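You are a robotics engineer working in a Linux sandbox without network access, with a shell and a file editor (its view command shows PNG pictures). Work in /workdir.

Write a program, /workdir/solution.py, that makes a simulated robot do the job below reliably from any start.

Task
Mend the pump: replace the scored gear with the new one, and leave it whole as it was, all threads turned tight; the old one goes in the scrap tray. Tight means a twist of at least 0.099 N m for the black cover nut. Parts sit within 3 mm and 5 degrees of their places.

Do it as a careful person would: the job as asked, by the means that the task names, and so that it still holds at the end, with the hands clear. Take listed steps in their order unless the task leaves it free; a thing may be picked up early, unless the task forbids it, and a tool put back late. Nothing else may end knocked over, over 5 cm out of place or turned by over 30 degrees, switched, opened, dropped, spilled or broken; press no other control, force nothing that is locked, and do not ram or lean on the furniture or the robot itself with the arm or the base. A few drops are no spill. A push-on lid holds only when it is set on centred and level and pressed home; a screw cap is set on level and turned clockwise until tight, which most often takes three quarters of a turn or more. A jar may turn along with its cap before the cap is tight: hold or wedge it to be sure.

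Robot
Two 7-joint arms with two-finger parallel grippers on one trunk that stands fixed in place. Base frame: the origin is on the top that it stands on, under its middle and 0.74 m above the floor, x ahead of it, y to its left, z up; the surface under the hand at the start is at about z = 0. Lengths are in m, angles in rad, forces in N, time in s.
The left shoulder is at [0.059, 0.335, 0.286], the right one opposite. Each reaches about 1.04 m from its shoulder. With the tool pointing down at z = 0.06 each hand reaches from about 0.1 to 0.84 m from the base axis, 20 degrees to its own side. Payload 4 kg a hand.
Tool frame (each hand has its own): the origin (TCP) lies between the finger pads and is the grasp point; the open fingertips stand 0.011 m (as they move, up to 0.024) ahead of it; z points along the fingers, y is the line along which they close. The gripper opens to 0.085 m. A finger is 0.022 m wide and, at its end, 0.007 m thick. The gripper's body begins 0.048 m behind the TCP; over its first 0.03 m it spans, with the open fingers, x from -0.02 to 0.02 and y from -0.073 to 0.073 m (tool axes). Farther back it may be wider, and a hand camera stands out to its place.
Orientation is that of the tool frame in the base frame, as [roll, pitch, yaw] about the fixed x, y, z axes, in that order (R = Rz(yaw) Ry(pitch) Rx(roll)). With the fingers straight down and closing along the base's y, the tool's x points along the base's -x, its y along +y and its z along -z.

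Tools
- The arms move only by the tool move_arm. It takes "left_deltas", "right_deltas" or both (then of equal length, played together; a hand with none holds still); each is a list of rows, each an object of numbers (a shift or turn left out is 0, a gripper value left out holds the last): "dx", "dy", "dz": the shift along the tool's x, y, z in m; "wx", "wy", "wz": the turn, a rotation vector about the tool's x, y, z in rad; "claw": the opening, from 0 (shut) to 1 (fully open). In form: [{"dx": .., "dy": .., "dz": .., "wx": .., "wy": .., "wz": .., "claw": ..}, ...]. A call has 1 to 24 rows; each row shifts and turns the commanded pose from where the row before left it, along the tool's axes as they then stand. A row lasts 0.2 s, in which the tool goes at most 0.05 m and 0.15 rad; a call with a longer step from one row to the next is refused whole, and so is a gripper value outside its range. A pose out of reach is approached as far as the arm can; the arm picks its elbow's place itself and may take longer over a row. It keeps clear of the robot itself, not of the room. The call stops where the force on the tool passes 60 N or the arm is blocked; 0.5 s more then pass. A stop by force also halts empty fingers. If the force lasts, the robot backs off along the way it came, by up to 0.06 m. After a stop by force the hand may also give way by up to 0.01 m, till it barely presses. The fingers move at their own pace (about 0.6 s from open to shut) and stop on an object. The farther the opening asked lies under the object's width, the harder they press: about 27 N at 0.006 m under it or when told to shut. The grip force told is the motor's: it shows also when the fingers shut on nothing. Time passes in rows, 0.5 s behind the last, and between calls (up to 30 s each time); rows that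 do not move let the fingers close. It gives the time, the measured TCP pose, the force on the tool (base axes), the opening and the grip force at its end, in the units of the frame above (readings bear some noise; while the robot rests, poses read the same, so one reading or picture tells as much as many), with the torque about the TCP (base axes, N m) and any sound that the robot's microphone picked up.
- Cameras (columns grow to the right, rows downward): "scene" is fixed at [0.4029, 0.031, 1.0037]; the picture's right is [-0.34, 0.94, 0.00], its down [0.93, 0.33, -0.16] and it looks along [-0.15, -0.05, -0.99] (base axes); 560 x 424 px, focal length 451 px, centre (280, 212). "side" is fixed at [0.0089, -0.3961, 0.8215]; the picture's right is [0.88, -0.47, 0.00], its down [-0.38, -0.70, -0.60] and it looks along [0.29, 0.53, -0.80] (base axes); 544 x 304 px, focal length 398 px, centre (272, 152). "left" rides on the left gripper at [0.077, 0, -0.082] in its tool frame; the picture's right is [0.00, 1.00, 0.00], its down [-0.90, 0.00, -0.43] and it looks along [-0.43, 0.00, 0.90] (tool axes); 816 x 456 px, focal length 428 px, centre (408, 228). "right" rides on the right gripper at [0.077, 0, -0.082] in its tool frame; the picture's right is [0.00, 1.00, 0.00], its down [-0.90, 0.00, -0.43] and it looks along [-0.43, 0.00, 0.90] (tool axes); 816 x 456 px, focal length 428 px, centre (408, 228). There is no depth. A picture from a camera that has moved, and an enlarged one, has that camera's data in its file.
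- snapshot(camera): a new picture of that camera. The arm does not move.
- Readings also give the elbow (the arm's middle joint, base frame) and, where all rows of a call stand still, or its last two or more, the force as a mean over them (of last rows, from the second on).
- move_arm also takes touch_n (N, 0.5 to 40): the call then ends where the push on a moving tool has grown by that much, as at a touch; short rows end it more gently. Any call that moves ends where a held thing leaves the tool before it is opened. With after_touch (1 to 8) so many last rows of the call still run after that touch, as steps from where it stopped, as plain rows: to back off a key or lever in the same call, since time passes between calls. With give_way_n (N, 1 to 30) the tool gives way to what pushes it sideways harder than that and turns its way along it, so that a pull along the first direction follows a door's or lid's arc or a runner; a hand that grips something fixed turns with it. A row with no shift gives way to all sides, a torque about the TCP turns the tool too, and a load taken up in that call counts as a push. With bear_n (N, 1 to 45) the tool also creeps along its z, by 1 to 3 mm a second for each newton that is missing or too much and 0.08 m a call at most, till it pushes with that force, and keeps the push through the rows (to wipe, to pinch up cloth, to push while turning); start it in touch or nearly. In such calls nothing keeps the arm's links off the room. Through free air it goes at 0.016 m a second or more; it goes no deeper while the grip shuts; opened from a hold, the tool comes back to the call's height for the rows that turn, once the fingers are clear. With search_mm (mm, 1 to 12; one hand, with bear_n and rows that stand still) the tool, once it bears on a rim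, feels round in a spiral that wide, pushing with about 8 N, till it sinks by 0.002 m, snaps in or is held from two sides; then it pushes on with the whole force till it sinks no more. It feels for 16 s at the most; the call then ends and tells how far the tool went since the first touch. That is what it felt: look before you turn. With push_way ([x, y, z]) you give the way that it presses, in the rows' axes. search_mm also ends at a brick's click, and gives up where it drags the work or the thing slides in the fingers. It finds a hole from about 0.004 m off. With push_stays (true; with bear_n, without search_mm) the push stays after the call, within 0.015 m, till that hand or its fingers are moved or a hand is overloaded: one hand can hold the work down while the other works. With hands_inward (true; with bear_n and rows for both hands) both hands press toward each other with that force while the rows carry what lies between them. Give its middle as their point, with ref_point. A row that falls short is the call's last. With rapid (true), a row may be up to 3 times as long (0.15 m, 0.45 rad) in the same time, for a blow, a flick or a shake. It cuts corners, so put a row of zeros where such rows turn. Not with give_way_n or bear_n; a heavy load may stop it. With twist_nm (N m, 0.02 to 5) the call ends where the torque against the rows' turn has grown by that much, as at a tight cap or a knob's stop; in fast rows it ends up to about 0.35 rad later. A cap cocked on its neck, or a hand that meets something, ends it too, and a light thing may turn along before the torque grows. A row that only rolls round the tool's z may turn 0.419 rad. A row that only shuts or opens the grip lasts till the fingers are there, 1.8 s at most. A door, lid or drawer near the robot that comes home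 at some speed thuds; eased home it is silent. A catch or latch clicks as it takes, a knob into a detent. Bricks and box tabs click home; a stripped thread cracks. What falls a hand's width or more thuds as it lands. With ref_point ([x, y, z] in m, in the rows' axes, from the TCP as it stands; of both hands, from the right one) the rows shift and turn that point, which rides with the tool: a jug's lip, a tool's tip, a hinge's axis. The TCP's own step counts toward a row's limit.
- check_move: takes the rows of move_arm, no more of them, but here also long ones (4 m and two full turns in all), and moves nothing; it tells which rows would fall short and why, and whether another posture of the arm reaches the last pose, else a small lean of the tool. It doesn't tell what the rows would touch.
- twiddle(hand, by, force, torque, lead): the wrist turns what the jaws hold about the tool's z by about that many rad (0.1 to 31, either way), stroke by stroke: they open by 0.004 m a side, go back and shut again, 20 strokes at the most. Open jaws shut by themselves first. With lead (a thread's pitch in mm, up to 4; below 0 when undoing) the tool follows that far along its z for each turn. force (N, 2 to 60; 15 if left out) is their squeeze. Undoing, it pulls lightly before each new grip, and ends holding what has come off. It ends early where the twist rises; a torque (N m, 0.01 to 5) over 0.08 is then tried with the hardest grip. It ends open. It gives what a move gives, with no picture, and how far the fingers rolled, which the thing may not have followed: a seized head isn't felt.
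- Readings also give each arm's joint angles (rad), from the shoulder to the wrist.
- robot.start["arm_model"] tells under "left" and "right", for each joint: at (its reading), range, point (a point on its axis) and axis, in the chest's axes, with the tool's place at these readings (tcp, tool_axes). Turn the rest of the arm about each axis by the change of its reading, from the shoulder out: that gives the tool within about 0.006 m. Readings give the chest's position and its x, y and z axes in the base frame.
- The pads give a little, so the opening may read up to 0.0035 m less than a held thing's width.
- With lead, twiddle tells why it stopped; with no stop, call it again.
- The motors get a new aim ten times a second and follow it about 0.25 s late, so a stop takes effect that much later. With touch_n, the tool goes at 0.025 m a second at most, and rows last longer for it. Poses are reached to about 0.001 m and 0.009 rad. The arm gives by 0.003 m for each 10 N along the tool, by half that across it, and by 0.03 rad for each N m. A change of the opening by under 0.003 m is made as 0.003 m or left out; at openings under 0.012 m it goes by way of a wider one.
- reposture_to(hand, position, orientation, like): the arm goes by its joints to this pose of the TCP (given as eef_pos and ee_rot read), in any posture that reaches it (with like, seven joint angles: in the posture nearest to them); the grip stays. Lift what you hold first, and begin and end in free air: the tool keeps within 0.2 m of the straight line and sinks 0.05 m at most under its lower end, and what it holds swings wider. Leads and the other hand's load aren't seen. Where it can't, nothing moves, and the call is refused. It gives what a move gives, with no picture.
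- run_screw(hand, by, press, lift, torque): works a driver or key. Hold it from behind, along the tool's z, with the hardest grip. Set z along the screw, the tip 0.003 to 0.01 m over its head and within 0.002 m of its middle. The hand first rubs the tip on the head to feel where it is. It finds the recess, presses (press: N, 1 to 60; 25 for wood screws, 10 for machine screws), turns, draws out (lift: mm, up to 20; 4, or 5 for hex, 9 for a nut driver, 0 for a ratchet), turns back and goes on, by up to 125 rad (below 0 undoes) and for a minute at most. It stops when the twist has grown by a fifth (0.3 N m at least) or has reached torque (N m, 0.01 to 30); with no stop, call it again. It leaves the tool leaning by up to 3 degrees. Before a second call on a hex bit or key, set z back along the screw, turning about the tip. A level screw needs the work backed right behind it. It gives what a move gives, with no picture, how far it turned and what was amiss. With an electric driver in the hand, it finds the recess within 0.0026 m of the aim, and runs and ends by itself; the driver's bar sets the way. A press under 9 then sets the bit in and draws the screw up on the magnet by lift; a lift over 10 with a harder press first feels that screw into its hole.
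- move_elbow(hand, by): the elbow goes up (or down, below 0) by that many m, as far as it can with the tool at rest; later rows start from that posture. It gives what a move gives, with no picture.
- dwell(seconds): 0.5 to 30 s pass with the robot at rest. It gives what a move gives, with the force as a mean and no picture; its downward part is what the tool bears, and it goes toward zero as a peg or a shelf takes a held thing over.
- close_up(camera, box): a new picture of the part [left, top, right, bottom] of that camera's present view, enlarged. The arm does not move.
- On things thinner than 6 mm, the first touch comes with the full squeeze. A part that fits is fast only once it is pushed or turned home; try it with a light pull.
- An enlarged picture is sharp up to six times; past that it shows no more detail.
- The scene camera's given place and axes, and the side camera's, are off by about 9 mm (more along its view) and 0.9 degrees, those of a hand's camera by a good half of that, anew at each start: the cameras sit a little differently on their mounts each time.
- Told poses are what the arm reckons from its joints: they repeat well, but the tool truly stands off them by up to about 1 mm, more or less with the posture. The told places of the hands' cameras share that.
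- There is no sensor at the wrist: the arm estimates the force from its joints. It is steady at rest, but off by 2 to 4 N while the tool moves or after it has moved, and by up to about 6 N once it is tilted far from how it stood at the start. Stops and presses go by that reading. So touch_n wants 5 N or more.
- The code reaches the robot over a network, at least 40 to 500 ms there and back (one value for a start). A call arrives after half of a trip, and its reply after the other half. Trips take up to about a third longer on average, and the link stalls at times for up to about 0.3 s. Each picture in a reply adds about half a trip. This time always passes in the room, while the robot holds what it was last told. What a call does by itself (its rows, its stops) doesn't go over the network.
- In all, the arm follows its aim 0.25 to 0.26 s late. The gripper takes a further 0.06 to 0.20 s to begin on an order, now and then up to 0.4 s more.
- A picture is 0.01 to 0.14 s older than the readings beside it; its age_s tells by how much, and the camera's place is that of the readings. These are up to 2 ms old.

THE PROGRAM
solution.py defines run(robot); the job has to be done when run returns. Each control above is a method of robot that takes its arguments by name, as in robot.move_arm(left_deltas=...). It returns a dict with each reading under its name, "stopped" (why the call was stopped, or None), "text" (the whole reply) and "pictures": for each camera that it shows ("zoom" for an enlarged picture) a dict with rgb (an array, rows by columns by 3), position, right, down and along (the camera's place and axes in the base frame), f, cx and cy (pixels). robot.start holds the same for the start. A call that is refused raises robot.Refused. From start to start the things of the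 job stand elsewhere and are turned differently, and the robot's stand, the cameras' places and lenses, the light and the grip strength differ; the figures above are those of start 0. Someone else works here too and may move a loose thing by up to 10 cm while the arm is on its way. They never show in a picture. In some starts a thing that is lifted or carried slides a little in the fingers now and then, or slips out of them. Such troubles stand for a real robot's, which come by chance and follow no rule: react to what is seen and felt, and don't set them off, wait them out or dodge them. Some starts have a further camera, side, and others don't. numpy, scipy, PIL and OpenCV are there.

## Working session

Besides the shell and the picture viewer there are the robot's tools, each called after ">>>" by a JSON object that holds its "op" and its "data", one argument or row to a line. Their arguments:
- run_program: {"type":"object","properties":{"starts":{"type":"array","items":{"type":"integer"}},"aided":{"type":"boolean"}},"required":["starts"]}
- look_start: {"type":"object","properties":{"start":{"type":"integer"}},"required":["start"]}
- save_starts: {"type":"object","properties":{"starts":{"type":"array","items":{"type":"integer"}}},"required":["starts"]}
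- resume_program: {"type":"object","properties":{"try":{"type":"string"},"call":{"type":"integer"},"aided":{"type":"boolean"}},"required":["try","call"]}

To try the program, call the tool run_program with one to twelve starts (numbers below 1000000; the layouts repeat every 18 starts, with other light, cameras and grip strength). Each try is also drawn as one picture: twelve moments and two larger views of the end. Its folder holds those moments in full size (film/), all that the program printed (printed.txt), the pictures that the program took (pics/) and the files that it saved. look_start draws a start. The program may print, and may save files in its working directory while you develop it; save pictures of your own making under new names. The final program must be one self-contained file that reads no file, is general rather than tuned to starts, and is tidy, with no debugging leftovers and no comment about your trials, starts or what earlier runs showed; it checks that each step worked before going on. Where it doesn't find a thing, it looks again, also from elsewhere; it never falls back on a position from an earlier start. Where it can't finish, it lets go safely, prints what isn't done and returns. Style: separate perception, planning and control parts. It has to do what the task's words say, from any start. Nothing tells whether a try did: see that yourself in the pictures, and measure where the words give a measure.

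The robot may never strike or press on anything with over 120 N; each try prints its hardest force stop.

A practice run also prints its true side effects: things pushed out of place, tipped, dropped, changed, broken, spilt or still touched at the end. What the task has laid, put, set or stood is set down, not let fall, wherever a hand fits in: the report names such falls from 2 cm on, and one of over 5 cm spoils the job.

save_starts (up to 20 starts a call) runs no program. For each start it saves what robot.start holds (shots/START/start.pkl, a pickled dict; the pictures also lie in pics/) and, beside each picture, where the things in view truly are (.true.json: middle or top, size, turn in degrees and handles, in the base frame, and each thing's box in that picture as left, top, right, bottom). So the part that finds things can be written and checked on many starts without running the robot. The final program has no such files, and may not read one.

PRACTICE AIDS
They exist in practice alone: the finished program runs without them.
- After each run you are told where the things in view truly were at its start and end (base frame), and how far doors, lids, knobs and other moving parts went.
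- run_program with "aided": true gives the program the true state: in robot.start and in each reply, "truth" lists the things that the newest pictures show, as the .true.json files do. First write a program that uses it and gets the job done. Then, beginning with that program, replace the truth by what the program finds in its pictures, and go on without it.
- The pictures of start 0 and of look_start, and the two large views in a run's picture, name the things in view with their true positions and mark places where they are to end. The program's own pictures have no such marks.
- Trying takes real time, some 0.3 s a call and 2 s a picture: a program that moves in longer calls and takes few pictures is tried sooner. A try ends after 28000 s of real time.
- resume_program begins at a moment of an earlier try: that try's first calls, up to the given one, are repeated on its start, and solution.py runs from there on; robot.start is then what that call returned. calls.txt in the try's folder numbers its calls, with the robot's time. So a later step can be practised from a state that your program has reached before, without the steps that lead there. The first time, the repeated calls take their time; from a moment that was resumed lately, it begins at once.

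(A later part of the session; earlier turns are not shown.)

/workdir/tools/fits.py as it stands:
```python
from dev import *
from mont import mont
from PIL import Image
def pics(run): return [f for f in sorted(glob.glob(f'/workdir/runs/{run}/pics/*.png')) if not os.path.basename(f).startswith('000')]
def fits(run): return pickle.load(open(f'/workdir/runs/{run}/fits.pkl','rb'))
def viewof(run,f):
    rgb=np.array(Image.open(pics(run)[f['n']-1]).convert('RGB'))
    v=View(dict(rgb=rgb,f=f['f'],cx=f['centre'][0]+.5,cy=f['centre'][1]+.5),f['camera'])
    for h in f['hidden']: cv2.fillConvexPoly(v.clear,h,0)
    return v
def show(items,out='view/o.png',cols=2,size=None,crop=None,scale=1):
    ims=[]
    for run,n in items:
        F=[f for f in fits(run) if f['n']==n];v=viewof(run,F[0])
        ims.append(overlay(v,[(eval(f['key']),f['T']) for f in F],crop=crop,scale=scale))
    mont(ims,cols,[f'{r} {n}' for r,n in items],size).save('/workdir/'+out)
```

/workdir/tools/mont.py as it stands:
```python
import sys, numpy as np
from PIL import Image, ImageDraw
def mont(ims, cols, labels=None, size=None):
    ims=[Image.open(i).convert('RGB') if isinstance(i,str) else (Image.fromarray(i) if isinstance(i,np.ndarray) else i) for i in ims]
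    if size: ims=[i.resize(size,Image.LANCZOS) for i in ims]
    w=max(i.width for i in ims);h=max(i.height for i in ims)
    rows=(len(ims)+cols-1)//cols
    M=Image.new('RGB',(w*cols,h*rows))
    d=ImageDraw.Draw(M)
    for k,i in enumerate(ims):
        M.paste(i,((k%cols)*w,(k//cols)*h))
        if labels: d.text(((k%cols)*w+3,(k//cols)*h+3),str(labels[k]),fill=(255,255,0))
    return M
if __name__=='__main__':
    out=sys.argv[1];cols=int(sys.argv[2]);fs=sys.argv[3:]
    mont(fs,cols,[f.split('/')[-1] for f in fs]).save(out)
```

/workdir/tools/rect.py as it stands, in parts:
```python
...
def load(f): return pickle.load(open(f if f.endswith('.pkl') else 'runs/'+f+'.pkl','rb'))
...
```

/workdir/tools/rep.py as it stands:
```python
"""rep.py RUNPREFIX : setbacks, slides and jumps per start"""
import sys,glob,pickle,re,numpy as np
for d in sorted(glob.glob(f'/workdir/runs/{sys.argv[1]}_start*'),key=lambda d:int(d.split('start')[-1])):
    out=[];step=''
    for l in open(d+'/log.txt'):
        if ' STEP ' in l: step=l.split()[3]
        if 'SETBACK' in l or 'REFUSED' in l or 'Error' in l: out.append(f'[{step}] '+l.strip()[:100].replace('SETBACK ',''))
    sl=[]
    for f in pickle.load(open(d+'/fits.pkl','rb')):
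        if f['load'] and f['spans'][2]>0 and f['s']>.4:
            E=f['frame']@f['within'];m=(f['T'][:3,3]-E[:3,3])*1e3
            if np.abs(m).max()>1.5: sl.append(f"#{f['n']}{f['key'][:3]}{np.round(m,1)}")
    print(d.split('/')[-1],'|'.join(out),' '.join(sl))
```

>>> {"op": "run_program", "data": {
  "starts": [27,28,29,30,31,32,33,34,35,36],
  "aided": true
}}

```text
start 27: the program ran to its end; ended at 1064 s after 559 calls; force stops 0; side effects: none; picture: runs/019_start27/film.png
truly, at the start (base frame, m): drive gear middle [0.294, 0.031, 0.075], turned -72.0 degrees; new gear middle [0.201, 0.216, 0.037], turned -170.0 degrees; gear cover middle [0.294, 0.056, 0.082], turned -90.0 degrees; black cover nut middle [0.294, 0.103, 0.082], turned -90.0 degrees; black cover nut middle [0.256, 0.009, 0.082], turned -90.0 degrees; black cover nut middle [0.332, 0.009, 0.082], turned -90.0 degrees; scrap tray top [0.31, -0.158, 0.004], turned -83.0 degrees; gear pump leaflet middle [0.601, 0.11, 0.133], turned -89.0 degrees; gear board middle [0.29, 0.243, 0.007], turned -87.0 degrees; gear pump body middle [0.294, 0.052, 0.051], turned -90.0 degrees; scrap tray middle [0.31, -0.158, 0.015], turned -83.0 degrees; oil pump board middle [0.294, 0.052, 0.011], turned -90.0 degrees; crane pump handle middle [0.822, -0.14, 0.374], turned to -0.0 degrees (shut 0.0, open 40.0); blue work t-shirt middle [0.265, -0.423, 0.039], its own corners (two of the hem, then the upper outer ends) [[0.145, -0.367, 0.002], [0.22, -0.399, 0.002], [0.245, -0.489, 0.001], [0.197, -0.295, 0.001]], the middle of its top edge [0.384, -0.445, 0.002], 14% lying open; folded work t-shirt middle [0.516, 0.505, 0.029], turned -89.0 degrees; folded work t-shirt middle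 [0.508, 0.503, 0.009], turned -91.0 degrees
truly, at the end (base frame, m): drive gear middle [0.295, 0.032, 0.075], turned -72.0 degrees; new gear middle [0.295, 0.063, 0.067], turned -162.0 degrees; gear cover middle [0.295, 0.056, 0.082], turned -90.0 degrees; black cover nut middle [0.295, 0.104, 0.082], turned 139.0 degrees; black cover nut middle [0.257, 0.01, 0.082], turned -159.0 degrees; black cover nut middle [0.333, 0.01, 0.082], turned 141.0 degrees; scored gear middle [0.31, -0.158, 0.027], turned -84.0 degrees; scrap tray top [0.31, -0.158, 0.004], turned -83.0 degrees; blue work t-shirt middle [0.265, -0.423, 0.039], its own corners (two of the hem, then the upper outer ends) [[0.145, -0.367, 0.002], [0.22, -0.399, 0.002], [0.245, -0.489, 0.001], [0.197, -0.295, 0.001]], the middle of its top edge [0.384, -0.445, 0.002], 14% lying open; folded work t-shirt middle [0.516, 0.505, 0.029], turned -89.0 degrees
truly, parts that move: crane pump handle turns from 0 (shut) to 40 (open) degrees: -0 at the start, -0 to -0 on the way, -0 at the end
Setback: the place for the nut 1 does not stay in sight.
Nut 1 is tight: it stands firm against 0.158 N m.
Nut 2 is tight: it stands firm against 0.158 N m.
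Nut 3 is tight: it stands firm against 0.158 N m.
The pump is mended.

start 28: the program ran to its end; ended at 1042 s after 559 calls; force stops 0; side effects: none; picture: runs/019_start28/film.png
truly, at the start (base frame, m): drive gear middle [0.294, -0.039, 0.075], turned -72.0 degrees; new gear middle [0.239, 0.145, 0.037], turned -49.0 degrees; gear cover middle [0.294, -0.015, 0.082], turned -90.0 degrees; black cover nut middle [0.294, 0.033, 0.082], turned -90.0 degrees; black cover nut middle [0.256, -0.061, 0.082], turned -90.0 degrees; black cover nut middle [0.332, -0.061, 0.082], turned -90.0 degrees; scrap tray top [0.315, -0.231, 0.004], turned -82.0 degrees; blue work t-shirt middle [0.265, -0.494, 0.039], its own corners (two of the hem, then the upper outer ends) [[0.145, -0.437, 0.002], [0.22, -0.47, 0.002], [0.245, -0.56, 0.001], [0.197, -0.366, 0.001]], the middle of its top edge [0.384, -0.515, 0.002], 14% lying open; gear pump body middle [0.294, -0.018, 0.051], turned -90.0 degrees; crane pump handle middle [0.822, -0.21, 0.374], turned to -0.0 degrees (shut 0.0, open 40.0); scrap tray middle [0.315, -0.231, 0.015], turned -82.0 degrees; gear pump leaflet middle [0.599, 0.037, 0.133], turned -90.0 degrees; gear board middle [0.289, 0.172, 0.007], turned -85.0 degrees; oil pump board middle [0.294, -0.018, 0.011], turned -90.0 degrees
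truly, at the end (base frame, m): drive gear middle [0.292, -0.038, 0.075], turned -73.0 degrees; new gear middle [0.292, -0.006, 0.067], turned -89.0 degrees; gear cover middle [0.292, -0.013, 0.082], turned -90.0 degrees; black cover nut middle [0.292, 0.034, 0.082], turned 139.0 degrees; black cover nut middle [0.254, -0.06, 0.082], turned 139.0 degrees; black cover nut middle [0.33, -0.06, 0.082], turned 140.0 degrees; scored gear middle [0.315, -0.231, 0.027], turned -83.0 degrees; scrap tray top [0.315, -0.231, 0.004], turned -82.0 degrees; folded work t-shirt middle [0.516, 0.434, 0.029], turned -89.0 degrees; blue work t-shirt middle [0.265, -0.494, 0.039], its own corners (two of the hem, then the upper outer ends) [[0.145, -0.437, 0.002], [0.22, -0.47, 0.002], [0.245, -0.56, 0.001], [0.197, -0.366, 0.001]], the middle of its top edge [0.384, -0.515, 0.002], 14% lying open; folded work t-shirt middle [0.508, 0.432, 0.009], turned -91.0 degrees; crane pump handle middle [0.822, -0.21, 0.374], turned to -0.0 degrees (shut 0.0, open 40.0)
truly, parts that move: crane pump handle turns from 0 (shut) to 40 (open) degrees: -0 at the start, -0 to -0 on the way, -0 at the end; crane release valve turns from 0 (shut) to 90 (open) degrees: 0 at the start, 0 to 0 on the way, 0 at the end
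Nut 1 is tight: it stands firm against 0.158 N m.
Nut 2 is tight: it stands firm against 0.158 N m.
Nut 3 is tight: it stands firm against 0.158 N m.
The pump is mended.

start 29: the program ran to its end; ended at 1125 s after 581 calls; force stops 0; side effects: none; picture: runs/019_start29/film.png
truly, at the start (base frame, m): drive gear middle [0.223, -0.11, 0.075], turned -72.0 degrees; new gear middle [0.153, 0.145, 0.037], turned 159.0 degrees; gear cover middle [0.223, -0.085, 0.082], turned -90.0 degrees; black cover nut middle [0.223, -0.038, 0.082], turned -90.0 degrees; black cover nut middle [0.185, -0.132, 0.082], turned -90.0 degrees; black cover nut middle [0.261, -0.132, 0.082], turned -90.0 degrees; scrap tray top [0.279, -0.312, 0.004], turned -56.0 degrees; gear pump leaflet middle [0.528, -0.034, 0.133], turned -90.0 degrees; crane pump handle middle [0.751, -0.281, 0.374], turned to -0.0 degrees (shut 0.0, open 40.0); blue work t-shirt middle [0.194, -0.564, 0.039], its own corners (two of the hem, then the upper outer ends) [[0.075, -0.508, 0.002], [0.15, -0.541, 0.002], [0.175, -0.63, 0.001], [0.126, -0.436, 0.001]], the middle of its top edge [0.313, -0.586, 0.002], 14% lying open; scrap tray middle [0.279, -0.312, 0.015], turned -56.0 degrees; gear pump body middle [0.223, -0.089, 0.051], turned -90.0 degrees; oil pump board middle [0.223, -0.089, 0.011], turned -90.0 degrees
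truly, at the end (base frame, m): drive gear middle [0.222, -0.111, 0.075], turned -70.0 degrees; new gear middle [0.222, -0.079, 0.067], turned 162.0 degrees; gear cover middle [0.222, -0.087, 0.082], turned -90.0 degrees; black cover nut middle [0.222, -0.039, 0.082], turned 139.0 degrees; black cover nut middle [0.184, -0.133, 0.082], turned 141.0 degrees; black cover nut middle [0.26, -0.133, 0.082], turned 142.0 degrees; scored gear middle [0.279, -0.313, 0.027], turned -92.0 degrees; scrap tray top [0.279, -0.312, 0.004], turned -56.0 degrees; folded work t-shirt middle [0.445, 0.363, 0.029], turned -89.0 degrees; folded work t-shirt middle [0.438, 0.361, 0.009], turned -91.0 degrees
truly, parts that move: crane pump handle turns from 0 (shut) to 40 (open) degrees: -0 at the start, -0 to -0 on the way, -0 at the end
Setback: the cover stopped short of its place.
Nut 1 is tight: it stands firm against 0.156 N m.
Nut 2 is tight: it stands firm against 0.156 N m.
Nut 3 is tight: it stands firm against 0.156 N m.
The pump is mended.

start 30: the program ran to its end; ended at 1178 s after 658 calls; force stops 0; side effects: none; picture: runs/019_start30/film.png
truly, at the start (base frame, m): drive gear middle [0.294, 0.031, 0.075], turned -72.0 degrees; new gear middle [0.229, 0.235, 0.037], turned -164.0 degrees; gear cover middle [0.294, 0.056, 0.082], turned -90.0 degrees; black cover nut middle [0.294, 0.103, 0.082], turned -90.0 degrees; black cover nut middle [0.256, 0.009, 0.082], turned -90.0 degrees; black cover nut middle [0.332, 0.009, 0.082], turned -90.0 degrees; scrap tray top [0.314, -0.147, 0.004], turned -79.0 degrees; gear pump leaflet middle [0.599, 0.108, 0.133], turned -90.0 degrees; gear board middle [0.296, 0.245, 0.007], turned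 -90.0 degrees; folded work t-shirt middle [0.516, 0.505, 0.029], turned -89.0 degrees; scrap tray middle [0.314, -0.147, 0.015], turned -79.0 degrees; folded work t-shirt middle [0.508, 0.503, 0.009], turned -91.0 degrees; gear pump body middle [0.294, 0.052, 0.051], turned -90.0 degrees; oil pump board middle [0.294, 0.052, 0.011], turned -90.0 degrees
truly, at the end (base frame, m): drive gear middle [0.295, 0.033, 0.075], turned -72.0 degrees; new gear middle [0.295, 0.065, 0.067], turned -162.0 degrees; gear cover middle [0.295, 0.058, 0.082], turned -90.0 degrees; black cover nut middle [0.294, 0.105, 0.082], turned 143.0 degrees; black cover nut middle [0.257, 0.011, 0.082], turned -157.0 degrees; black cover nut middle [0.333, 0.011, 0.082], turned 144.0 degrees; scored gear middle [0.314, -0.148, 0.027], turned -79.0 degrees; scrap tray top [0.314, -0.147, 0.004], turned -79.0 degrees; blue work t-shirt middle [0.265, -0.423, 0.039], its own corners (two of the hem, then the upper outer ends) [[0.145, -0.367, 0.002], [0.22, -0.399, 0.002], [0.245, -0.489, 0.001], [0.197, -0.295, 0.001]], the middle of its top edge [0.384, -0.445, 0.002], 14% lying open; folded work t-shirt middle [0.516, 0.505, 0.029], turned -89.0 degrees
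Setback: the place for the nut 3 does not stay in sight.
Setback: the place for the nut 3 does not stay in sight.
Setback: the place for the nut 3 does not stay in sight.
Setback: the place for the nut 3 does not stay in sight.
Setback: the place for the nut 3 does not stay in sight.
Setback: the cover has left the fingers.
Setback: the cover has left the fingers.
Nut 1 is tight: it stands firm against 0.139 N m.
Nut 2 is tight: it stands firm against 0.139 N m.
Nut 3 is tight: it stands firm against 0.139 N m.
The pump is mended.

start 31: the program ran to its end; ended at 1098 s after 556 calls; force stops 0; side effects: none; picture: runs/019_start31/film.png
truly, at the start (base frame, m): drive gear middle [0.294, -0.039, 0.075], turned -72.0 degrees; new gear middle [0.228, 0.188, 0.037], turned -125.0 degrees; gear cover middle [0.294, -0.015, 0.082], turned -90.0 degrees; black cover nut middle [0.294, 0.033, 0.082], turned -90.0 degrees; black cover nut middle [0.256, -0.061, 0.082], turned -90.0 degrees; black cover nut middle [0.332, -0.061, 0.082], turned -90.0 degrees; scrap tray top [0.3, -0.221, 0.004], turned -102.0 degrees; gear pump leaflet middle [0.599, 0.037, 0.133], turned -90.0 degrees; gear pump body middle [0.294, -0.018, 0.051], turned -90.0 degrees; scrap tray middle [0.3, -0.221, 0.015], turned -102.0 degrees; gear board middle [0.296, 0.175, 0.007], turned -90.0 degrees; oil pump board middle [0.294, -0.018, 0.011], turned -90.0 degrees; blue work t-shirt middle [0.264, -0.494, 0.039], its own corners (two of the hem, then the upper outer ends) [[0.145, -0.437, 0.002], [0.22, -0.47, 0.002], [0.245, -0.56, 0.001], [0.197, -0.366, 0.001]], the middle of its top edge [0.384, -0.516, 0.002], 14% lying open; crane pump handle middle [0.822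, -0.211, 0.374], turned to -0.0 degrees (shut 0.0, open 40.0)
truly, at the end (base frame, m): drive gear middle [0.293, -0.042, 0.075], turned -72.0 degrees; new gear middle [0.293, -0.01, 0.067], turned -126.0 degrees; gear cover middle [0.293, -0.018, 0.082], turned -90.0 degrees; black cover nut middle [0.293, 0.03, 0.082], turned 138.0 degrees; black cover nut middle [0.255, -0.064, 0.082], turned 138.0 degrees; black cover nut middle [0.331, -0.064, 0.082], turned -159.0 degrees; scored gear middle [0.3, -0.222, 0.027], turned -102.0 degrees; scrap tray top [0.3, -0.221, 0.004], turned -102.0 degrees; folded work t-shirt middle [0.516, 0.434, 0.029], turned -89.0 degrees; folded work t-shirt middle [0.508, 0.432, 0.009], turned -91.0 degrees; blue work t-shirt middle [0.264, -0.494, 0.039], its own corners (two of the hem, then the upper outer ends) [[0.145, -0.437, 0.002], [0.22, -0.47, 0.002], [0.245, -0.56, 0.001], [0.197, -0.366, 0.001]], the middle of its top edge [0.384, -0.516, 0.002], 14% lying open; crane pump handle middle [0.822, -0.211, 0.374], turned to -0.0 degrees (shut 0.0, open 40.0)
truly, parts that move: crane pump handle turns from 0 (shut) to 40 (open) degrees: -0 at the start, -0 to -0 on the way, -0 at the end
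Setback: the place for the nut 2 does not stay in sight.
Nut 1 is tight: it stands firm against 0.158 N m.
Nut 2 is tight: it stands firm against 0.158 N m.
Nut 3 is tight: it stands firm against 0.158 N m.
The pump is mended.

start 32: the program ran to its end; ended at 1286 s after 543 calls; force stops 0; side effects: none; picture: runs/019_start32/film.png
truly, at the start (base frame, m): drive gear middle [0.294, 0.031, 0.075], turned -72.0 degrees; new gear middle [0.227, 0.245, 0.037], turned -129.0 degrees; gear cover middle [0.294, 0.056, 0.082], turned -90.0 degrees; black cover nut middle [0.294, 0.103, 0.082], turned -90.0 degrees; black cover nut middle [0.256, 0.009, 0.082], turned -90.0 degrees; black cover nut middle [0.332, 0.009, 0.082], turned -90.0 degrees; scrap tray top [0.344, -0.15, 0.004], turned -76.0 degrees; scrap tray middle [0.344, -0.15, 0.015], turned -76.0 degrees; gear pump body middle [0.294, 0.052, 0.051], turned -90.0 degrees; gear board middle [0.296, 0.245, 0.007], turned -90.0 degrees; gear pump leaflet middle [0.599, 0.108, 0.133], turned -90.0 degrees; oil pump board middle [0.294, 0.052, 0.011], turned -90.0 degrees; blue work t-shirt middle [0.265, -0.423, 0.039], its own corners (two of the hem, then the upper outer ends) [[0.145, -0.367, 0.002], [0.22, -0.399, 0.002], [0.245, -0.489, 0.001], [0.197, -0.295, 0.001]], the middle of its top edge [0.384, -0.445, 0.002], 14% lying open
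truly, at the end (base frame, m): drive gear middle [0.294, 0.033, 0.075], turned -72.0 degrees; new gear middle [0.294, 0.065, 0.067], turned -126.0 degrees; gear cover middle [0.294, 0.058, 0.082], turned -90.0 degrees; black cover nut middle [0.293, 0.104, 0.082], turned 140.0 degrees; black cover nut middle [0.255, 0.011, 0.082], turned 140.0 degrees; black cover nut middle [0.331, 0.01, 0.082], turned -39.0 degrees; scored gear middle [0.344, -0.15, 0.027], turned -77.0 degrees; scrap tray top [0.344, -0.15, 0.004], turned -76.0 degrees; blue work t-shirt middle [0.265, -0.423, 0.039], its own corners (two of the hem, then the upper outer ends) [[0.145, -0.367, 0.002], [0.22, -0.399, 0.002], [0.245, -0.489, 0.001], [0.197, -0.295, 0.001]], the middle of its top edge [0.384, -0.445, 0.002], 14% lying open; folded work t-shirt middle [0.516, 0.505, 0.029], turned -89.0 degrees; folded work t-shirt middle [0.508, 0.503, 0.009], turned -91.0 degrees
Nut 1 is tight: it stands firm against 0.158 N m.
Nut 2 is tight: it stands firm against 0.158 N m.
Nut 3 is tight: it stands firm against 0.158 N m.
The pump is mended.

start 33: the program ran to its end; ended at 1096 s after 544 calls; force stops 0; side effects: none; picture: runs/019_start33/film.png
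truly, at the start (base frame, m): drive gear middle [0.223, -0.11, 0.075], turned -72.0 degrees; new gear middle [0.127, 0.112, 0.037], turned -21.0 degrees; gear cover middle [0.223, -0.085, 0.082], turned -90.0 degrees; black cover nut middle [0.223, -0.038, 0.082], turned -90.0 degrees; black cover nut middle [0.185, -0.132, 0.082], turned -90.0 degrees; black cover nut middle [0.261, -0.132, 0.082], turned -90.0 degrees; scrap tray top [0.248, -0.276, 0.004], turned -82.0 degrees; gear pump leaflet middle [0.528, -0.034, 0.133], turned -90.0 degrees; gear pump body middle [0.223, -0.089, 0.051], turned -90.0 degrees; oil pump board middle [0.223, -0.089, 0.011], turned -90.0 degrees; crane pump handle middle [0.751, -0.281, 0.374], turned to -0.0 degrees (shut 0.0, open 40.0); gear board middle [0.226, 0.104, 0.007], turned -90.0 degrees; scrap tray middle [0.248, -0.276, 0.015], turned -82.0 degrees; blue work t-shirt middle [0.194, -0.564, 0.039], its own corners (two of the hem, then the upper outer ends) [[0.075, -0.508, 0.002], [0.15, -0.541, 0.002], [0.175, -0.63, 0.001], [0.126, -0.436, 0.001]], the middle of its top edge [0.313, -0.586, 0.002], 14% lying open
truly, at the end (base frame, m): drive gear middle [0.222, -0.108, 0.075], turned -72.0 degrees; new gear middle [0.223, -0.076, 0.067], turned -17.0 degrees; gear cover middle [0.222, -0.083, 0.082], turned -90.0 degrees; black cover nut middle [0.222, -0.036, 0.082], turned -159.0 degrees; black cover nut middle [0.184, -0.13, 0.082], turned 141.0 degrees; black cover nut middle [0.26, -0.13, 0.082], turned 141.0 degrees; scored gear middle [0.248, -0.276, 0.027], turned -82.0 degrees; scrap tray top [0.248, -0.276, 0.004], turned -82.0 degrees; crane pump handle middle [0.751, -0.281, 0.374], turned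 to -0.0 degrees (shut 0.0, open 40.0); folded work t-shirt middle [0.445, 0.363, 0.029], turned -89.0 degrees; folded work t-shirt middle [0.438, 0.361, 0.009], turned -91.0 degrees
truly, parts that move: crane pump handle turns from 0 (shut) to 40 (open) degrees: -0 at the start, -0 to -0 on the way, -0 at the end
Nut 1 is tight: it stands firm against 0.158 N m.
Nut 2 is tight: it stands firm against 0.158 N m.
Nut 3 is tight: it stands firm against 0.158 N m.
The pump is mended.

start 34: the program ran to its end; ended at 1195 s after 602 calls; force stops 0; side effects: none; picture: runs/019_start34/film.png
truly, at the start (base frame, m): drive gear middle [0.223, -0.11, 0.075], turned -72.0 degrees; new gear middle [0.137, 0.13, 0.037], turned -15.0 degrees; gear cover middle [0.223, -0.085, 0.082], turned -90.0 degrees; black cover nut middle [0.223, -0.038, 0.082], turned -90.0 degrees; black cover nut middle [0.185, -0.132, 0.082], turned -90.0 degrees; black cover nut middle [0.261, -0.132, 0.082], turned -90.0 degrees; scrap tray top [0.269, -0.281, 0.004], turned -87.0 degrees; gear pump leaflet middle [0.528, -0.034, 0.133], turned -90.0 degrees; crane pump handle middle [0.751, -0.281, 0.374], turned to -0.0 degrees (shut 0.0, open 40.0); blue work t-shirt middle [0.194, -0.564, 0.039], its own corners (two of the hem, then the upper outer ends) [[0.075, -0.508, 0.002], [0.15, -0.541, 0.002], [0.175, -0.63, 0.001], [0.126, -0.436, 0.001]], the middle of its top edge [0.313, -0.586, 0.002], 14% lying open; gear pump body middle [0.223, -0.089, 0.051], turned -90.0 degrees; scrap tray middle [0.269, -0.281, 0.015], turned -87.0 degrees
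truly, at the end (base frame, m): drive gear middle [0.223, -0.112, 0.075], turned -72.0 degrees; new gear middle [0.223, -0.08, 0.067], turned -19.0 degrees; gear cover middle [0.223, -0.088, 0.082], turned -90.0 degrees; black cover nut middle [0.223, -0.04, 0.082], turned -156.0 degrees; black cover nut middle [0.185, -0.134, 0.082], turned 144.0 degrees; black cover nut middle [0.261, -0.134, 0.082], turned 144.0 degrees; scored gear middle [0.27, -0.282, 0.027], turned -87.0 degrees; scrap tray top [0.269, -0.281, 0.004], turned -87.0 degrees; crane pump handle middle [0.751, -0.281, 0.374], turned to -0.0 degrees (shut 0.0, open 40.0); folded work t-shirt middle [0.445, 0.363, 0.029], turned -89.0 degrees; folded work t-shirt middle [0.438, 0.361, 0.009], turned -91.0 degrees
truly, parts that move: crane pump handle turns from 0 (shut) to 40 (open) degrees: -0 at the start, -0 to -0 on the way, -0 at the end
Setback: the place for the nut 3 does not stay in sight.
Setback: the place for the nut 3 does not stay in sight.
Nut 1 is tight: it stands firm against 0.133 N m.
Nut 2 is tight: it stands firm against 0.133 N m.
Nut 3 is tight: it stands firm against 0.133 N m.
The pump is mended.

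start 35: the program ran to its end; ended at 1102 s after 545 calls; force stops 0; side effects: none; picture: runs/019_start35/film.png
truly, at the start (base frame, m): drive gear middle [0.294, 0.031, 0.075], turned -72.0 degrees; new gear middle [0.251, 0.241, 0.037], turned -177.0 degrees; gear cover middle [0.294, 0.056, 0.082], turned -90.0 degrees; black cover nut middle [0.294, 0.103, 0.082], turned -90.0 degrees; black cover nut middle [0.256, 0.009, 0.082], turned -90.0 degrees; black cover nut middle [0.332, 0.009, 0.082], turned -90.0 degrees; scrap tray top [0.332, -0.168, 0.004], turned -100.0 degrees; gear pump leaflet middle [0.599, 0.108, 0.133], turned -90.0 degrees; gear board middle [0.296, 0.245, 0.007], turned -90.0 degrees; gear pump body middle [0.294, 0.052, 0.051], turned -90.0 degrees; oil pump board middle [0.294, 0.052, 0.011], turned -90.0 degrees; scrap tray middle [0.332, -0.168, 0.015], turned -100.0 degrees; folded work t-shirt middle [0.516, 0.505, 0.029], turned -89.0 degrees
truly, at the end (base frame, m): drive gear middle [0.294, 0.03, 0.075], turned -72.0 degrees; new gear middle [0.294, 0.062, 0.067], turned -161.0 degrees; gear cover middle [0.294, 0.054, 0.082], turned -90.0 degrees; black cover nut middle [0.294, 0.102, 0.082], turned 141.0 degrees; black cover nut middle [0.256, 0.008, 0.082], turned 138.0 degrees; black cover nut middle [0.332, 0.008, 0.082], turned 141.0 degrees; scored gear middle [0.332, -0.17, 0.027], turned -99.0 degrees; scrap tray top [0.332, -0.168, 0.004], turned -100.0 degrees; blue work t-shirt middle [0.265, -0.423, 0.039], its own corners (two of the hem, then the upper outer ends) [[0.145, -0.367, 0.002], [0.22, -0.399, 0.002], [0.245, -0.489, 0.001], [0.197, -0.295, 0.001]], the middle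 of its top edge [0.384, -0.445, 0.002], 14% lying open; folded work t-shirt middle [0.516, 0.505, 0.029], turned -89.0 degrees
Setback: the nut 1 stopped short of its place.
Nut 1 is tight: it stands firm against 0.158 N m.
Nut 2 is tight: it stands firm against 0.158 N m.
Nut 3 is tight: it stands firm against 0.158 N m.
The pump is mended.

start 36: the program ran to its end; ended at 1179 s after 545 calls; force stops 0; side effects: none; picture: runs/019_start36/film.png
truly, at the start (base frame, m): drive gear middle [0.294, 0.031, 0.075], turned -72.0 degrees; new gear middle [0.22, 0.214, 0.037], turned 87.0 degrees; gear cover middle [0.294, 0.056, 0.082], turned -90.0 degrees; black cover nut middle [0.294, 0.103, 0.082], turned -90.0 degrees; black cover nut middle [0.256, 0.009, 0.082], turned -90.0 degrees; black cover nut middle [0.332, 0.009, 0.082], turned -90.0 degrees; scrap tray top [0.339, -0.168, 0.004], turned -79.0 degrees; scrap tray middle [0.339, -0.168, 0.015], turned -79.0 degrees; gear pump leaflet middle [0.599, 0.108, 0.133], turned -90.0 degrees; gear pump body middle [0.294, 0.052, 0.051], turned -90.0 degrees; gear board middle [0.296, 0.245, 0.007], turned -90.0 degrees; oil pump board middle [0.294, 0.052, 0.011], turned -90.0 degrees; blue work t-shirt middle [0.265, -0.423, 0.039], its own corners (two of the hem, then the upper outer ends) [[0.145, -0.367, 0.002], [0.22, -0.399, 0.002], [0.245, -0.489, 0.001], [0.197, -0.295, 0.001]], the middle of its top edge [0.384, -0.445, 0.002], 14% lying open
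truly, at the end (base frame, m): drive gear middle [0.293, 0.03, 0.075], turned -72.0 degrees; new gear middle [0.293, 0.062, 0.067], turned 90.0 degrees; gear cover middle [0.293, 0.055, 0.082], turned -90.0 degrees; black cover nut middle [0.293, 0.102, 0.082], turned 138.0 degrees; black cover nut middle [0.255, 0.008, 0.082], turned 140.0 degrees; black cover nut middle [0.331, 0.008, 0.082], turned 141.0 degrees; scored gear middle [0.34, -0.169, 0.027], turned -79.0 degrees; scrap tray top [0.339, -0.168, 0.004], turned -79.0 degrees; blue work t-shirt middle [0.265, -0.423, 0.039], its own corners (two of the hem, then the upper outer ends) [[0.145, -0.367, 0.002], [0.22, -0.399, 0.002], [0.245, -0.489, 0.001], [0.197, -0.295, 0.001]], the middle of its top edge [0.384, -0.445, 0.002], 14% lying open; folded work t-shirt middle [0.516, 0.505, 0.029], turned -89.0 degrees
Nut 1 is tight: it stands firm against 0.158 N m.
Nut 2 is tight: it stands firm against 0.158 N m.
Nut 3 is tight: it stands firm against 0.158 N m.
The pump is mended.
```

```bash
cd /workdir; python tools/rep.py 019; cp -r src /workdir/src_019
```

```text
019_start27 [1] 96 177s the place for the nut 1 does not stay in sight 
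019_start28  #78nut[ 0.4  0.2 -1.8]
019_start29 [7] 313 558s the cover stopped short of its place 
019_start30 [3] 224 453s the place for the nut 3 does not stay in sight|[3] 243 471s the place for the nut 3 does not stay in sight|[3] 262 489s the place for the nut 3 does not stay in sight|[3] 281 507s the place for the nut 3 does not stay in sight|[3] 300 525s the place for the nut 3 does not stay in sight|[4] 323 552s the cover has left the fingers|[7] 404 645s the cover has left the fingers 
019_start31 [2] 158 319s the place for the nut 2 does not stay in sight #79nut[ 0.3 -0.  -1.7]
019_start32  
019_start33  
019_start34 [3] 234 486s the place for the nut 3 does not stay in sight|[3] 253 502s the place for the nut 3 does not stay in sight 
019_start35 [8] 326 602s the nut 1 stopped short of its place 
019_start36  
```

```bash
cd /workdir && p() { awk -v a=$2 -v b=$3 '$1>=a && $1<=b' runs/019_start$1/log.txt | sed -E 's/ +/ /g; s/ q \[[^]]*\]//' | cut -c1-${4:-165}; echo; }; p 30 319 328; p 30 400 408; p 29 303 316; p 35 315 328
```

```text
319 546s l move 2 (294.3 47.3 126.5) y-89.9 t0.1 err [ 0.2 -0.4 -0.3] [2 1 3] w 40.5 ff 0 F [ 1 1 -1] 
320 546s fit#141 cover() (294.5 52.9 68.6) y0.1 t0.0 sup 0.82 n 421 mv [ 0.4 0.2 -0. ] 0.1 TRUE [295. 57. 82.] -90.0 0
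321 548s l move 5 tou 8 (294.5 48.1 103.2) y-89.9 t0.1 err [0. 0.2 0.1] [2 1 0] w 40.5 ff 0 F [ 1 0 -1] 
322 549s l move 2 (294.6 48.0 103.4) y-89.9 t0.1 err [0.1 0.1 0.3] [2 1 0] w 26.0 ff 24 F [ 1 0 -1] 
323 552s l move 9 tou 25 (294.8 47.9 142.9) y-89.9 t0.1 err [ 0.3 0. -0.6] [2 1 0] w 0.0 ff 18 F [ 1 1 -2] STOP stopped in row 9 (left hand): the held thing left the
323 552s SETBACK the cover has left the fingers
324 553s l move 1 (294.9 47.7 143.1) y-89.9 t0.1 err [ 0.1 -0.2 0.2] [0 0 0] w 40.0 ff 0 F [ 2 0 -2] 
325 553s fit#142 pump(True) (294.6 52.9 0.8) y0.1 t0.1 sup 0.86 n 561 mv [0.3 0.2 0.1] 0.1 TRUE [295. 53. 51.] -90.0 0
326 553s fit#143 cover() (294.5 52.8 68.8) y0.1 t0.0 sup 0.82 n 438 mv [-0.2 -0.2 0. ] -0.1 TRUE [295. 57. 82.] -90.0 0
326 553s STEP 4 taking off the cover
327 554s l move 1 (294.9 47.8 143.1) y-89.9 t0.1 err [ 0.1 -0.1 0.2] [0 0 0] w 40.0 ff 0 F [ 2 0 -2] 
328 556s l move 2 (294.5 48.1 145.9) y-89.9 t0.0 err [-0.1 0.3 -0.1] [0 1 1] w 40.0 ff 0 F [ 1 1 -2] 

400 640s r move 6 (434.1 30.6 57.9) y89.8 t0.2 err [ 0.2 0.4 -0.3] [ 0 4 -3] w 40.5 ff 0 F [ 0 -2 2] 
401 640s fit#171 cover() (434.2 35.2 0.0) y-0.0 t0.0 sup 0.73 n 358 mv [0.2 0. 0. ] 0.0 TRUE [434. 38. 14.] -90.0 0
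402 642s r move 5 tou 8 (433.9 30.3 34.3) y90.2 t0.3 err [-0.3 0.1 -0.2] [ 0 -6 3] w 40.0 ff 0 F [-1 0 0] 
403 643s r move 2 (433.9 30.4 34.5) y90.2 t0.3 err [-0.3 0.2 0. ] [0 5 3] w 26.0 ff 24 F [1 1 1] 
404 645s r move 5 (434.1 30.2 149.3) y90.2 t0.2 err [-0.1 -0. -6.4] [2 4 3] w 0.0 ff 19 F [-1 0 0] STOP stopped in row 5 (right hand): the held thing left the tool; 
404 645s SETBACK the cover has left the fingers
405 646s r move 1 (434.2 30.6 149.6) y90.2 t0.2 err [0.1 0.4 0.3] [-2 0 0] w 40.0 ff 0 F [-1 -1 0] 
406 646s fit#172 cover() (432.0 33.4 0.0) y-0.2 t0.0 sup 0.94 n 463 mv [-2.2 -1.9 0. ] -0.2 TRUE [432. 36. 14.] -90.0 0
406 646s STEP 7 putting the cover back
407 647s r move 1 (434.1 30.6 149.5) y90.2 t0.2 err [0. 0.4 0.2] [-2 0 0] w 40.0 ff 0 F [-1 -1 0] 
408 648s r move 2 (432.0 28.0 146.0) y89.8 t0.2 err [ 0.1 -0.4 0. ] [0 4 0] w 40.0 ff 0 F [0 1 1] 

303 546s r move 2 (361.2 -93.2 34.4) y90.9 t0.3 err [-0.2 0.2 -0.1] [-3 -4 8] w 26.0 ff 27 F [ 0 -1 0] 
304 548s r move 5 (360.5 -93.9 156.1) y90.9 t0.2 err [-0.9 -0.5 0.4] [-1 -4 8] w 26.0 ff 27 F [ 0 -1 -2] 
305 550s r move 5 (224.0 -94.6 155.1) y90.6 t0.2 err [ 0.1 -0.4 -0.6] [ 1 0 -1] w 26.0 ff 27 F [ 1 0 -3] 
306 550s fit#104 cover() (224.0 -89.9 120.9) y0.3 t0.0 sup 0.77 n 362 mv [-0.2 -0.1 0.2] 0.2 TRUE [224. -86. 135.] -90.0 0
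307 550s fit#105 pump(False) (223.9 -92.7 0.1) y0.5 t0.0 sup 0.73 n 181 mv [-0.2 -3.2 -0.3] 0.3 TRUE [224. -90. 51.] -90.0 0
308 552s r move 2 (223.6 -96.6 155.5) y90.5 t0.2 err [-0.2 0.8 -0.7] [-1 0 -5] w 26.0 ff 27 F [ 2 -1 -2] 
309 552s fit#106 cover() (223.6 -91.9 121.3) y0.2 t0.0 sup 0.77 n 362 mv [-0. 0. -0.] -0.0 TRUE [223. -88. 135.] -90.0 0
310 553s r move 2 (223.6 -97.3 150.6) y91.0 t0.2 err [-0.2 0.1 0.4] [0 0 3] w 26.0 ff 27 F [ 1 -1 -1] 
311 554s r move 2 (224.3 -97.2 147.0) y91.0 t0.2 err [ 0.5 0.2 -0.2] [0 0 3] w 26.0 ff 27 F [ 1 -1 -1] 
312 555s r move 2 (223.9 -97.1 145.1) y91.0 t0.2 err [ 0.1 0.3 -0.1] [0 0 3] w 26.0 ff 27 F [ 1 0 -1] 
313 558s r move 13 tou 7 (224.2 -96.2 120.7) y91.0 t0.5 err [ 0.4 1.2 14.3] [9 0 3] w 26.0 ff 27 F [ 1 1 -3] STOP stopped in row 10 (right hand): the force on the to
313 558s SETBACK the cover stopped short of its place
314 559s r move 2 (223.8 -97.9 156.2) y90.5 t0.3 err [-0.4 -1.7 0.8] [-10 0 -9] w 26.0 ff 26 F [ 1 -1 -3] 
314 559s STEP 7 putting the cover back
315 560s r move 2 (223.6 -97.4 155.5) y90.5 t0.2 err [-0.2 0. 0.1] [ 0 0 -6] w 26.0 ff 27 F [ 0 -1 -3] 
316 560s fit#107 cover() (223.5 -92.6 121.4) y0.4 t0.0 sup 0.76 n 361 mv [-0.1 0.1 0.1] 0.2 TRUE [223. -89. 135.] -89.0 1

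315 587s r move 5 (415.3 -47.6 149.0) y59.4 t0.0 err [-0.7 -1. 0.9] [0 0 0] w 12.8 ff 42 F [ 2 0 -2] 
316 591s r move 17 (294.3 104.4 148.1) y179.9 t0.2 err [-0.4 -0.1 -0. ] [ 2 -2 -1] w 12.8 ff 42 F [ 1 -1 0] 
317 593s r move 0 (294.5 104.6 148.6) y179.8 t0.3 err [-0.2 0.1 0.5] [ 4 -2 -3] w 12.8 ff 42 F [1 0 0] 
318 593s fit#103 nut() (293.9 104.6 121.8) y-120.3 t1.1 sup 0.60 n 220 mv [-0.2 0.3 0.3] -0.1 TRUE [294. 105. 127.] 150.0 0
319 593s fit#104 pump(True) (293.9 52.9 0.4) y-0.1 t0.2 sup 0.83 n 596 mv [-0.3 -0.2 -0.5] -0.1 TRUE [294. 52. 51.] -90.0 0
320 595s r move 3 (293.5 104.2 131.0) y179.9 t1.4 err [-0.6 0.1 -0.5] [ 0 -1 -1] w 12.8 ff 42 F [ 2 -1 2] 
321 595s fit#105 nut() (293.5 104.1 104.2) y-120.3 t0.2 sup 0.64 n 219 mv [ 0. -0. 0.] -0.1 TRUE [293. 104. 109.] 150.0 1
322 597s r move 2 (294.5 104.3 125.9) y179.9 t1.4 err [0.4 0.2 0.4] [ 0 -4 -2] w 12.8 ff 41 F [2 1 1] 
323 598s r move 2 (294.1 104.4 122.7) y-179.7 t1.1 err [-0. 0.3 0.2] [1 1 5] w 12.8 ff 42 F [1 0 0] 
324 599s r move 2 (294.2 103.9 120.3) y-179.7 t1.1 err [ 0.1 -0.2 -0.2] [-1 1 5] w 12.8 ff 41 F [1 0 0] 
325 600s r move 2 tou 7 (294.2 103.9 115.0) y-179.7 t1.1 err [ 0.1 -0.2 -0.3] [-1 1 5] w 12.8 ff 42 F [ 2 -1 0] 
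326 602s r move 5 tou 7 (294.4 103.8 113.7) y-179.7 t1.3 err [ 0.3 -0.3 4.9] [-1 -3 5] w 12.8 ff 42 F [ 0 -2 -1] STOP stopped in row 4 (right hand): the force on the
326 602s SETBACK the nut 1 stopped short of its place
327 603s r move 2 (294.4 103.5 146.8) y-179.8 t1.2 err [ 0. -0.3 -1.1] [ 0 2 -2] w 12.8 ff 42 F [ 1 0 -1] 
327 603s STEP 8 putting nut 1 back
328 604s r move 2 (294.4 104.9 147.2) y179.7 t1.2 err [ 0.3 0.8 -0.7] [-1 -1 -6] w 12.8 ff 41 F [0 0 0] 
```

```bash
cd /workdir && grep -h -A3 -E "fit#10[578] " runs/019_start29/log.txt | grep pump | cut -c1-150; for s in 27 28 30 31 32 33 34 35 36; do awk '/STEP 7/{f=1} /STEP 8/{f=0} f' runs/019_start$s/log.txt | grep "pump(False" | cut -c1-130; done; cd tools; python -c "
from fits import *
show([('019_start29',105),('019_start29',108)],size=(612,342))"
```

```text
307 550s    fit#105 pump(False) (223.9 -92.7 0.1) y0.5 t0.0 sup 0.73 n 181 mv [-0.2 -3.2 -0.3] 0.3 TRUE [224. -90.  51.] -90.0 0
317 560s    fit#108 pump(False) (224.0 -89.7 0.3) y0.3 t0.0 sup 0.95 n 194 mv [0.1 3.  0.2] -0.2 TRUE [224. -90.  51.] -90.0 0
314 547s    fit#112 pump(False) (295.1 52.3 0.8) y0.3 t0.2 sup 0.84 n 237 mv [-0.1  0.2 -0.2] 0.1 TRUE [295.  52.  51.] -90.0 0
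312 520s    fit#111 pump(False) (293.4 -17.5 0.3) y-0.2 t0.0 sup 0.87 n 253 mv [-0.4  0.1  0. ] -0.1 TRUE [295. -18.  51.] -90.0 0
418 659s    fit#176 pump(False) (294.5 53.6 0.9) y-0.0 t0.1 sup 0.94 n 234 mv [-0.2 -0.4  0.3] -0.0 TRUE [295.  53.  51.] -90.0 0
315 566s    fit#112 pump(False) (292.2 -20.5 0.5) y0.0 t0.0 sup 0.98 n 107 mv [-1.  -0.5 -0.2] 0.0 TRUE [293. -19.  51.] -90.0 0
293 650s    fit#97 pump(False) (293.8 52.5 0.7) y0.1 t0.1 sup 0.92 n 225 mv [ 0.   0.6 -0.7] 0.1 TRUE [293.  52.  51.] -90.0 0
303 561s    fit#103 pump(False) (223.0 -88.6 0.5) y0.4 t0.0 sup 0.96 n 198 mv [-0.8 -0.  -0.1] -0.1 TRUE [224. -89.  51.] -90.0 0
347 624s    fit#133 pump(False) (222.5 -89.3 0.5) y-0.1 t0.1 sup 0.93 n 214 mv [-0.3  0.2 -0.2] 0.0 TRUE [223. -90.  51.] -90.0 0
296 562s    fit#97 pump(False) (294.0 53.1 0.8) y0.0 t0.1 sup 0.92 n 209 mv [-0.6  0.4  0. ] 0.1 TRUE [294.  52.  51.] -90.0 0
307 619s    fit#105 pump(False) (293.2 52.8 1.1) y0.1 t0.1 sup 0.89 n 247 mv [-0.3  0.3  0.3] 0.1 TRUE [294.  52.  51.] -90.0 0
```

View /workdir/view/o.png

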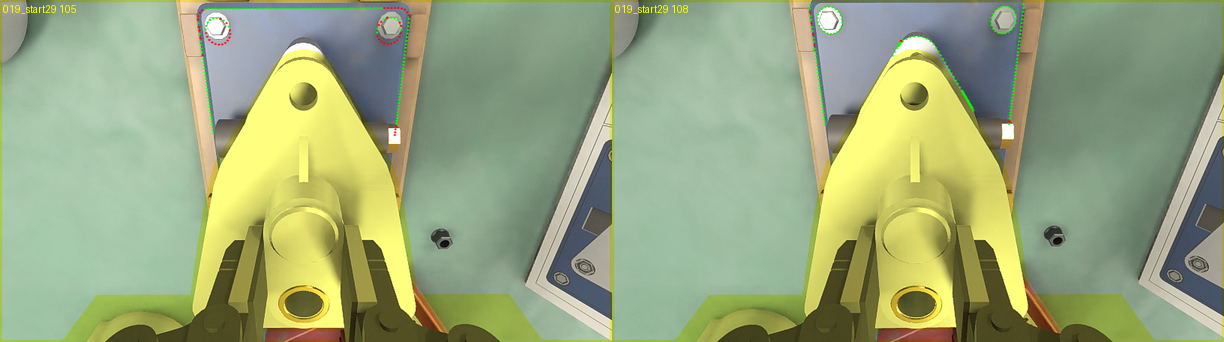

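```bash
cd /workdir && cat > tools/sup.py <<'E'
import sys,glob,pickle,numpy as np,collections
S=collections.defaultdict(list)
for d in sorted(glob.glob(f'/workdir/runs/{sys.argv[1]}_start*')):
    for f in pickle.load(open(d+'/fits.pkl','rb')):
        held=f['spans'][2]>0; far=f['hand'][2,3]>.3
        E=f['frame']@f['within']
        S[f['key'][:22],'held' if held else 'far' if far else 'near'].append((f['s'],d.split('start')[-1],f['n'],np.linalg.norm((f['T']-E)[:2,3])*1e3))
for k,v in sorted(S.items()):
    s=np.array([x[0] for x in v]);print(k,len(v),'med %.2f p5 %.2f'%(np.median(s),np.percentile(s,5)),' low:',' '.join('%.2f(%s#%d)'%x[:3] for x in sorted(v)[:4]),' mv:',' '.join('%.1f(%s#%d)'%(x[3],x[1],x[2]) for x in sorted(v,key=lambda x:-x[3])[:3]))
E
python tools/sup.py 019; for s in 27 30 34 36; do awk '/STEP 4/{f=1} /STEP 8/{f=0} f' runs/019_start$s/log.txt | grep -c "t25\."; done; grep -h "move [0-9]*  (" runs/019_start30/log.txt | awk '$1>=205 && $1<=240' | cut -c1-60
```

```text
('cover_shape()', 'held') 48 med 0.88 p5 0.78  low: 0.76(29#107) 0.77(29#104) 0.77(29#106) 0.79(31#113)  mv: 0.6(35#96) 0.5(35#74) 0.5(27#87)
('cover_shape()', 'near') 66 med 0.86 p5 0.78  low: 0.73(30#171) 0.75(31#87) 0.78(27#115) 0.78(30#179)  mv: 2.9(30#172) 1.2(36#102) 1.1(34#113)
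('gear_shape()', 'far') 10 med 0.83 p5 0.74  low: 0.73(32#13) 0.75(31#13) 0.79(30#13) 0.82(27#13)  mv: 0.7(30#13) 0.6(35#13) 0.5(27#13)
('gear_shape()', 'held') 40 med 0.84 p5 0.76  low: 0.73(32#81) 0.74(30#157) 0.76(36#89) 0.77(31#104)  mv: 1.0(27#104) 0.8(30#165) 0.7(33#95)
('gear_shape()', 'near') 30 med 0.85 p5 0.79  low: 0.78(32#84) 0.78(36#92) 0.81(30#160) 0.82(33#92)  mv: 1.3(35#85) 1.3(27#100) 1.2(32#85)
('gear_shape(True)', 'near') 30 med 0.82 p5 0.70  low: 0.70(31#95) 0.70(30#156) 0.70(29#88) 0.70(33#86)  mv: 0.7(34#129) 0.7(34#116) 0.6(36#88)
('gear_shape(True, PUMP_', 'near') 10 med 0.96 p5 0.94  low: 0.92(31#103) 0.96(33#94) 0.96(36#96) 0.96(30#164)  mv: 0.4(36#96) 0.3(28#102) 0.3(29#96)
('nut_shape()', 'far') 3 med 0.38 p5 0.37  low: 0.37(34#171) 0.38(34#170) 0.90(34#172)  mv: 1.5(34#170) 1.2(34#171) 0.5(34#172)
('nut_shape()', 'held') 208 med 0.65 p5 0.54  low: 0.49(33#139) 0.49(29#74) 0.51(31#63) 0.51(30#30)  mv: 0.9(36#125) 0.9(34#139) 0.8(30#46)
('nut_shape()', 'near') 881 med 0.81 p5 0.63  low: 0.00(34#167) 0.01(34#166) 0.45(33#73) 0.46(33#51)  mv: 5.3(34#166) 3.0(34#167) 1.5(30#31)
('pump_shape(False)', 'near') 51 med 0.92 p5 0.85  low: 0.73(29#105) 0.84(27#112) 0.85(27#107) 0.86(27#105)  mv: 3.2(29#105) 3.0(29#108) 1.4(34#123)
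('pump_shape(True)', 'far') 20 med 0.89 p5 0.80  low: 0.77(33#169) 0.80(30#242) 0.84(30#11) 0.86(32#11)  mv: 2.0(33#169) 2.0(33#11) 1.9(29#11)
('pump_shape(True)', 'near') 781 med 0.86 p5 0.75  low: 0.64(31#155) 0.65(28#141) 0.68(33#148) 0.68(33#144)  mv: 1.5(31#122) 1.2(33#134) 1.2(32#104)
('tray_shape()', 'far') 20 med 0.84 p5 0.57  low: 0.48(32#12) 0.57(30#12) 0.62(35#167) 0.66(27#12)  mv: 5.9(34#12) 5.6(29#12) 5.4(33#12)
('tray_shape()', 'near') 10 med 0.84 p5 0.70  low: 0.67(32#82) 0.73(28#96) 0.82(27#97) 0.83(34#118)  mv: 2.9(35#82) 1.2(36#90) 0.9(33#88)
0
0
0
0
205 434s   l move 2  (332.0 10.1 145.3) y61.7 t0.2 err [-0.3
207 438s   l move 17  (436.5 -100.5 146.3) y-59.9 t0.1 err [
210 441s   l move 7  (405.7 127.7 147.5) y-60.1 t1.1 err [-0
213 444s   l move 7  (432.8 -100.2 146.3) y-59.6 t0.3 err [-
216 447s   l move 7  (406.2 131.8 147.0) y-60.1 t0.2 err [ 0
219 450s   l move 7  (433.6 -100.2 146.4) y-59.6 t0.3 err [ 
222 453s   l move 7  (405.2 131.8 147.2) y-59.6 t0.1 err [-0
226 456s   l move 7  (432.5 -100.0 146.3) y-59.7 t0.1 err [-
229 459s   l move 7  (406.0 131.6 147.8) y-60.2 t0.0 err [0.
232 462s   l move 7  (433.2 -100.7 146.4) y-60.0 t0.2 err [ 
235 465s   l move 7  (405.0 135.0 147.5) y-59.5 t0.5 err [-0
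238 468s   l move 7  (432.7 -100.5 147.8) y-59.5 t0.0 err [-
```

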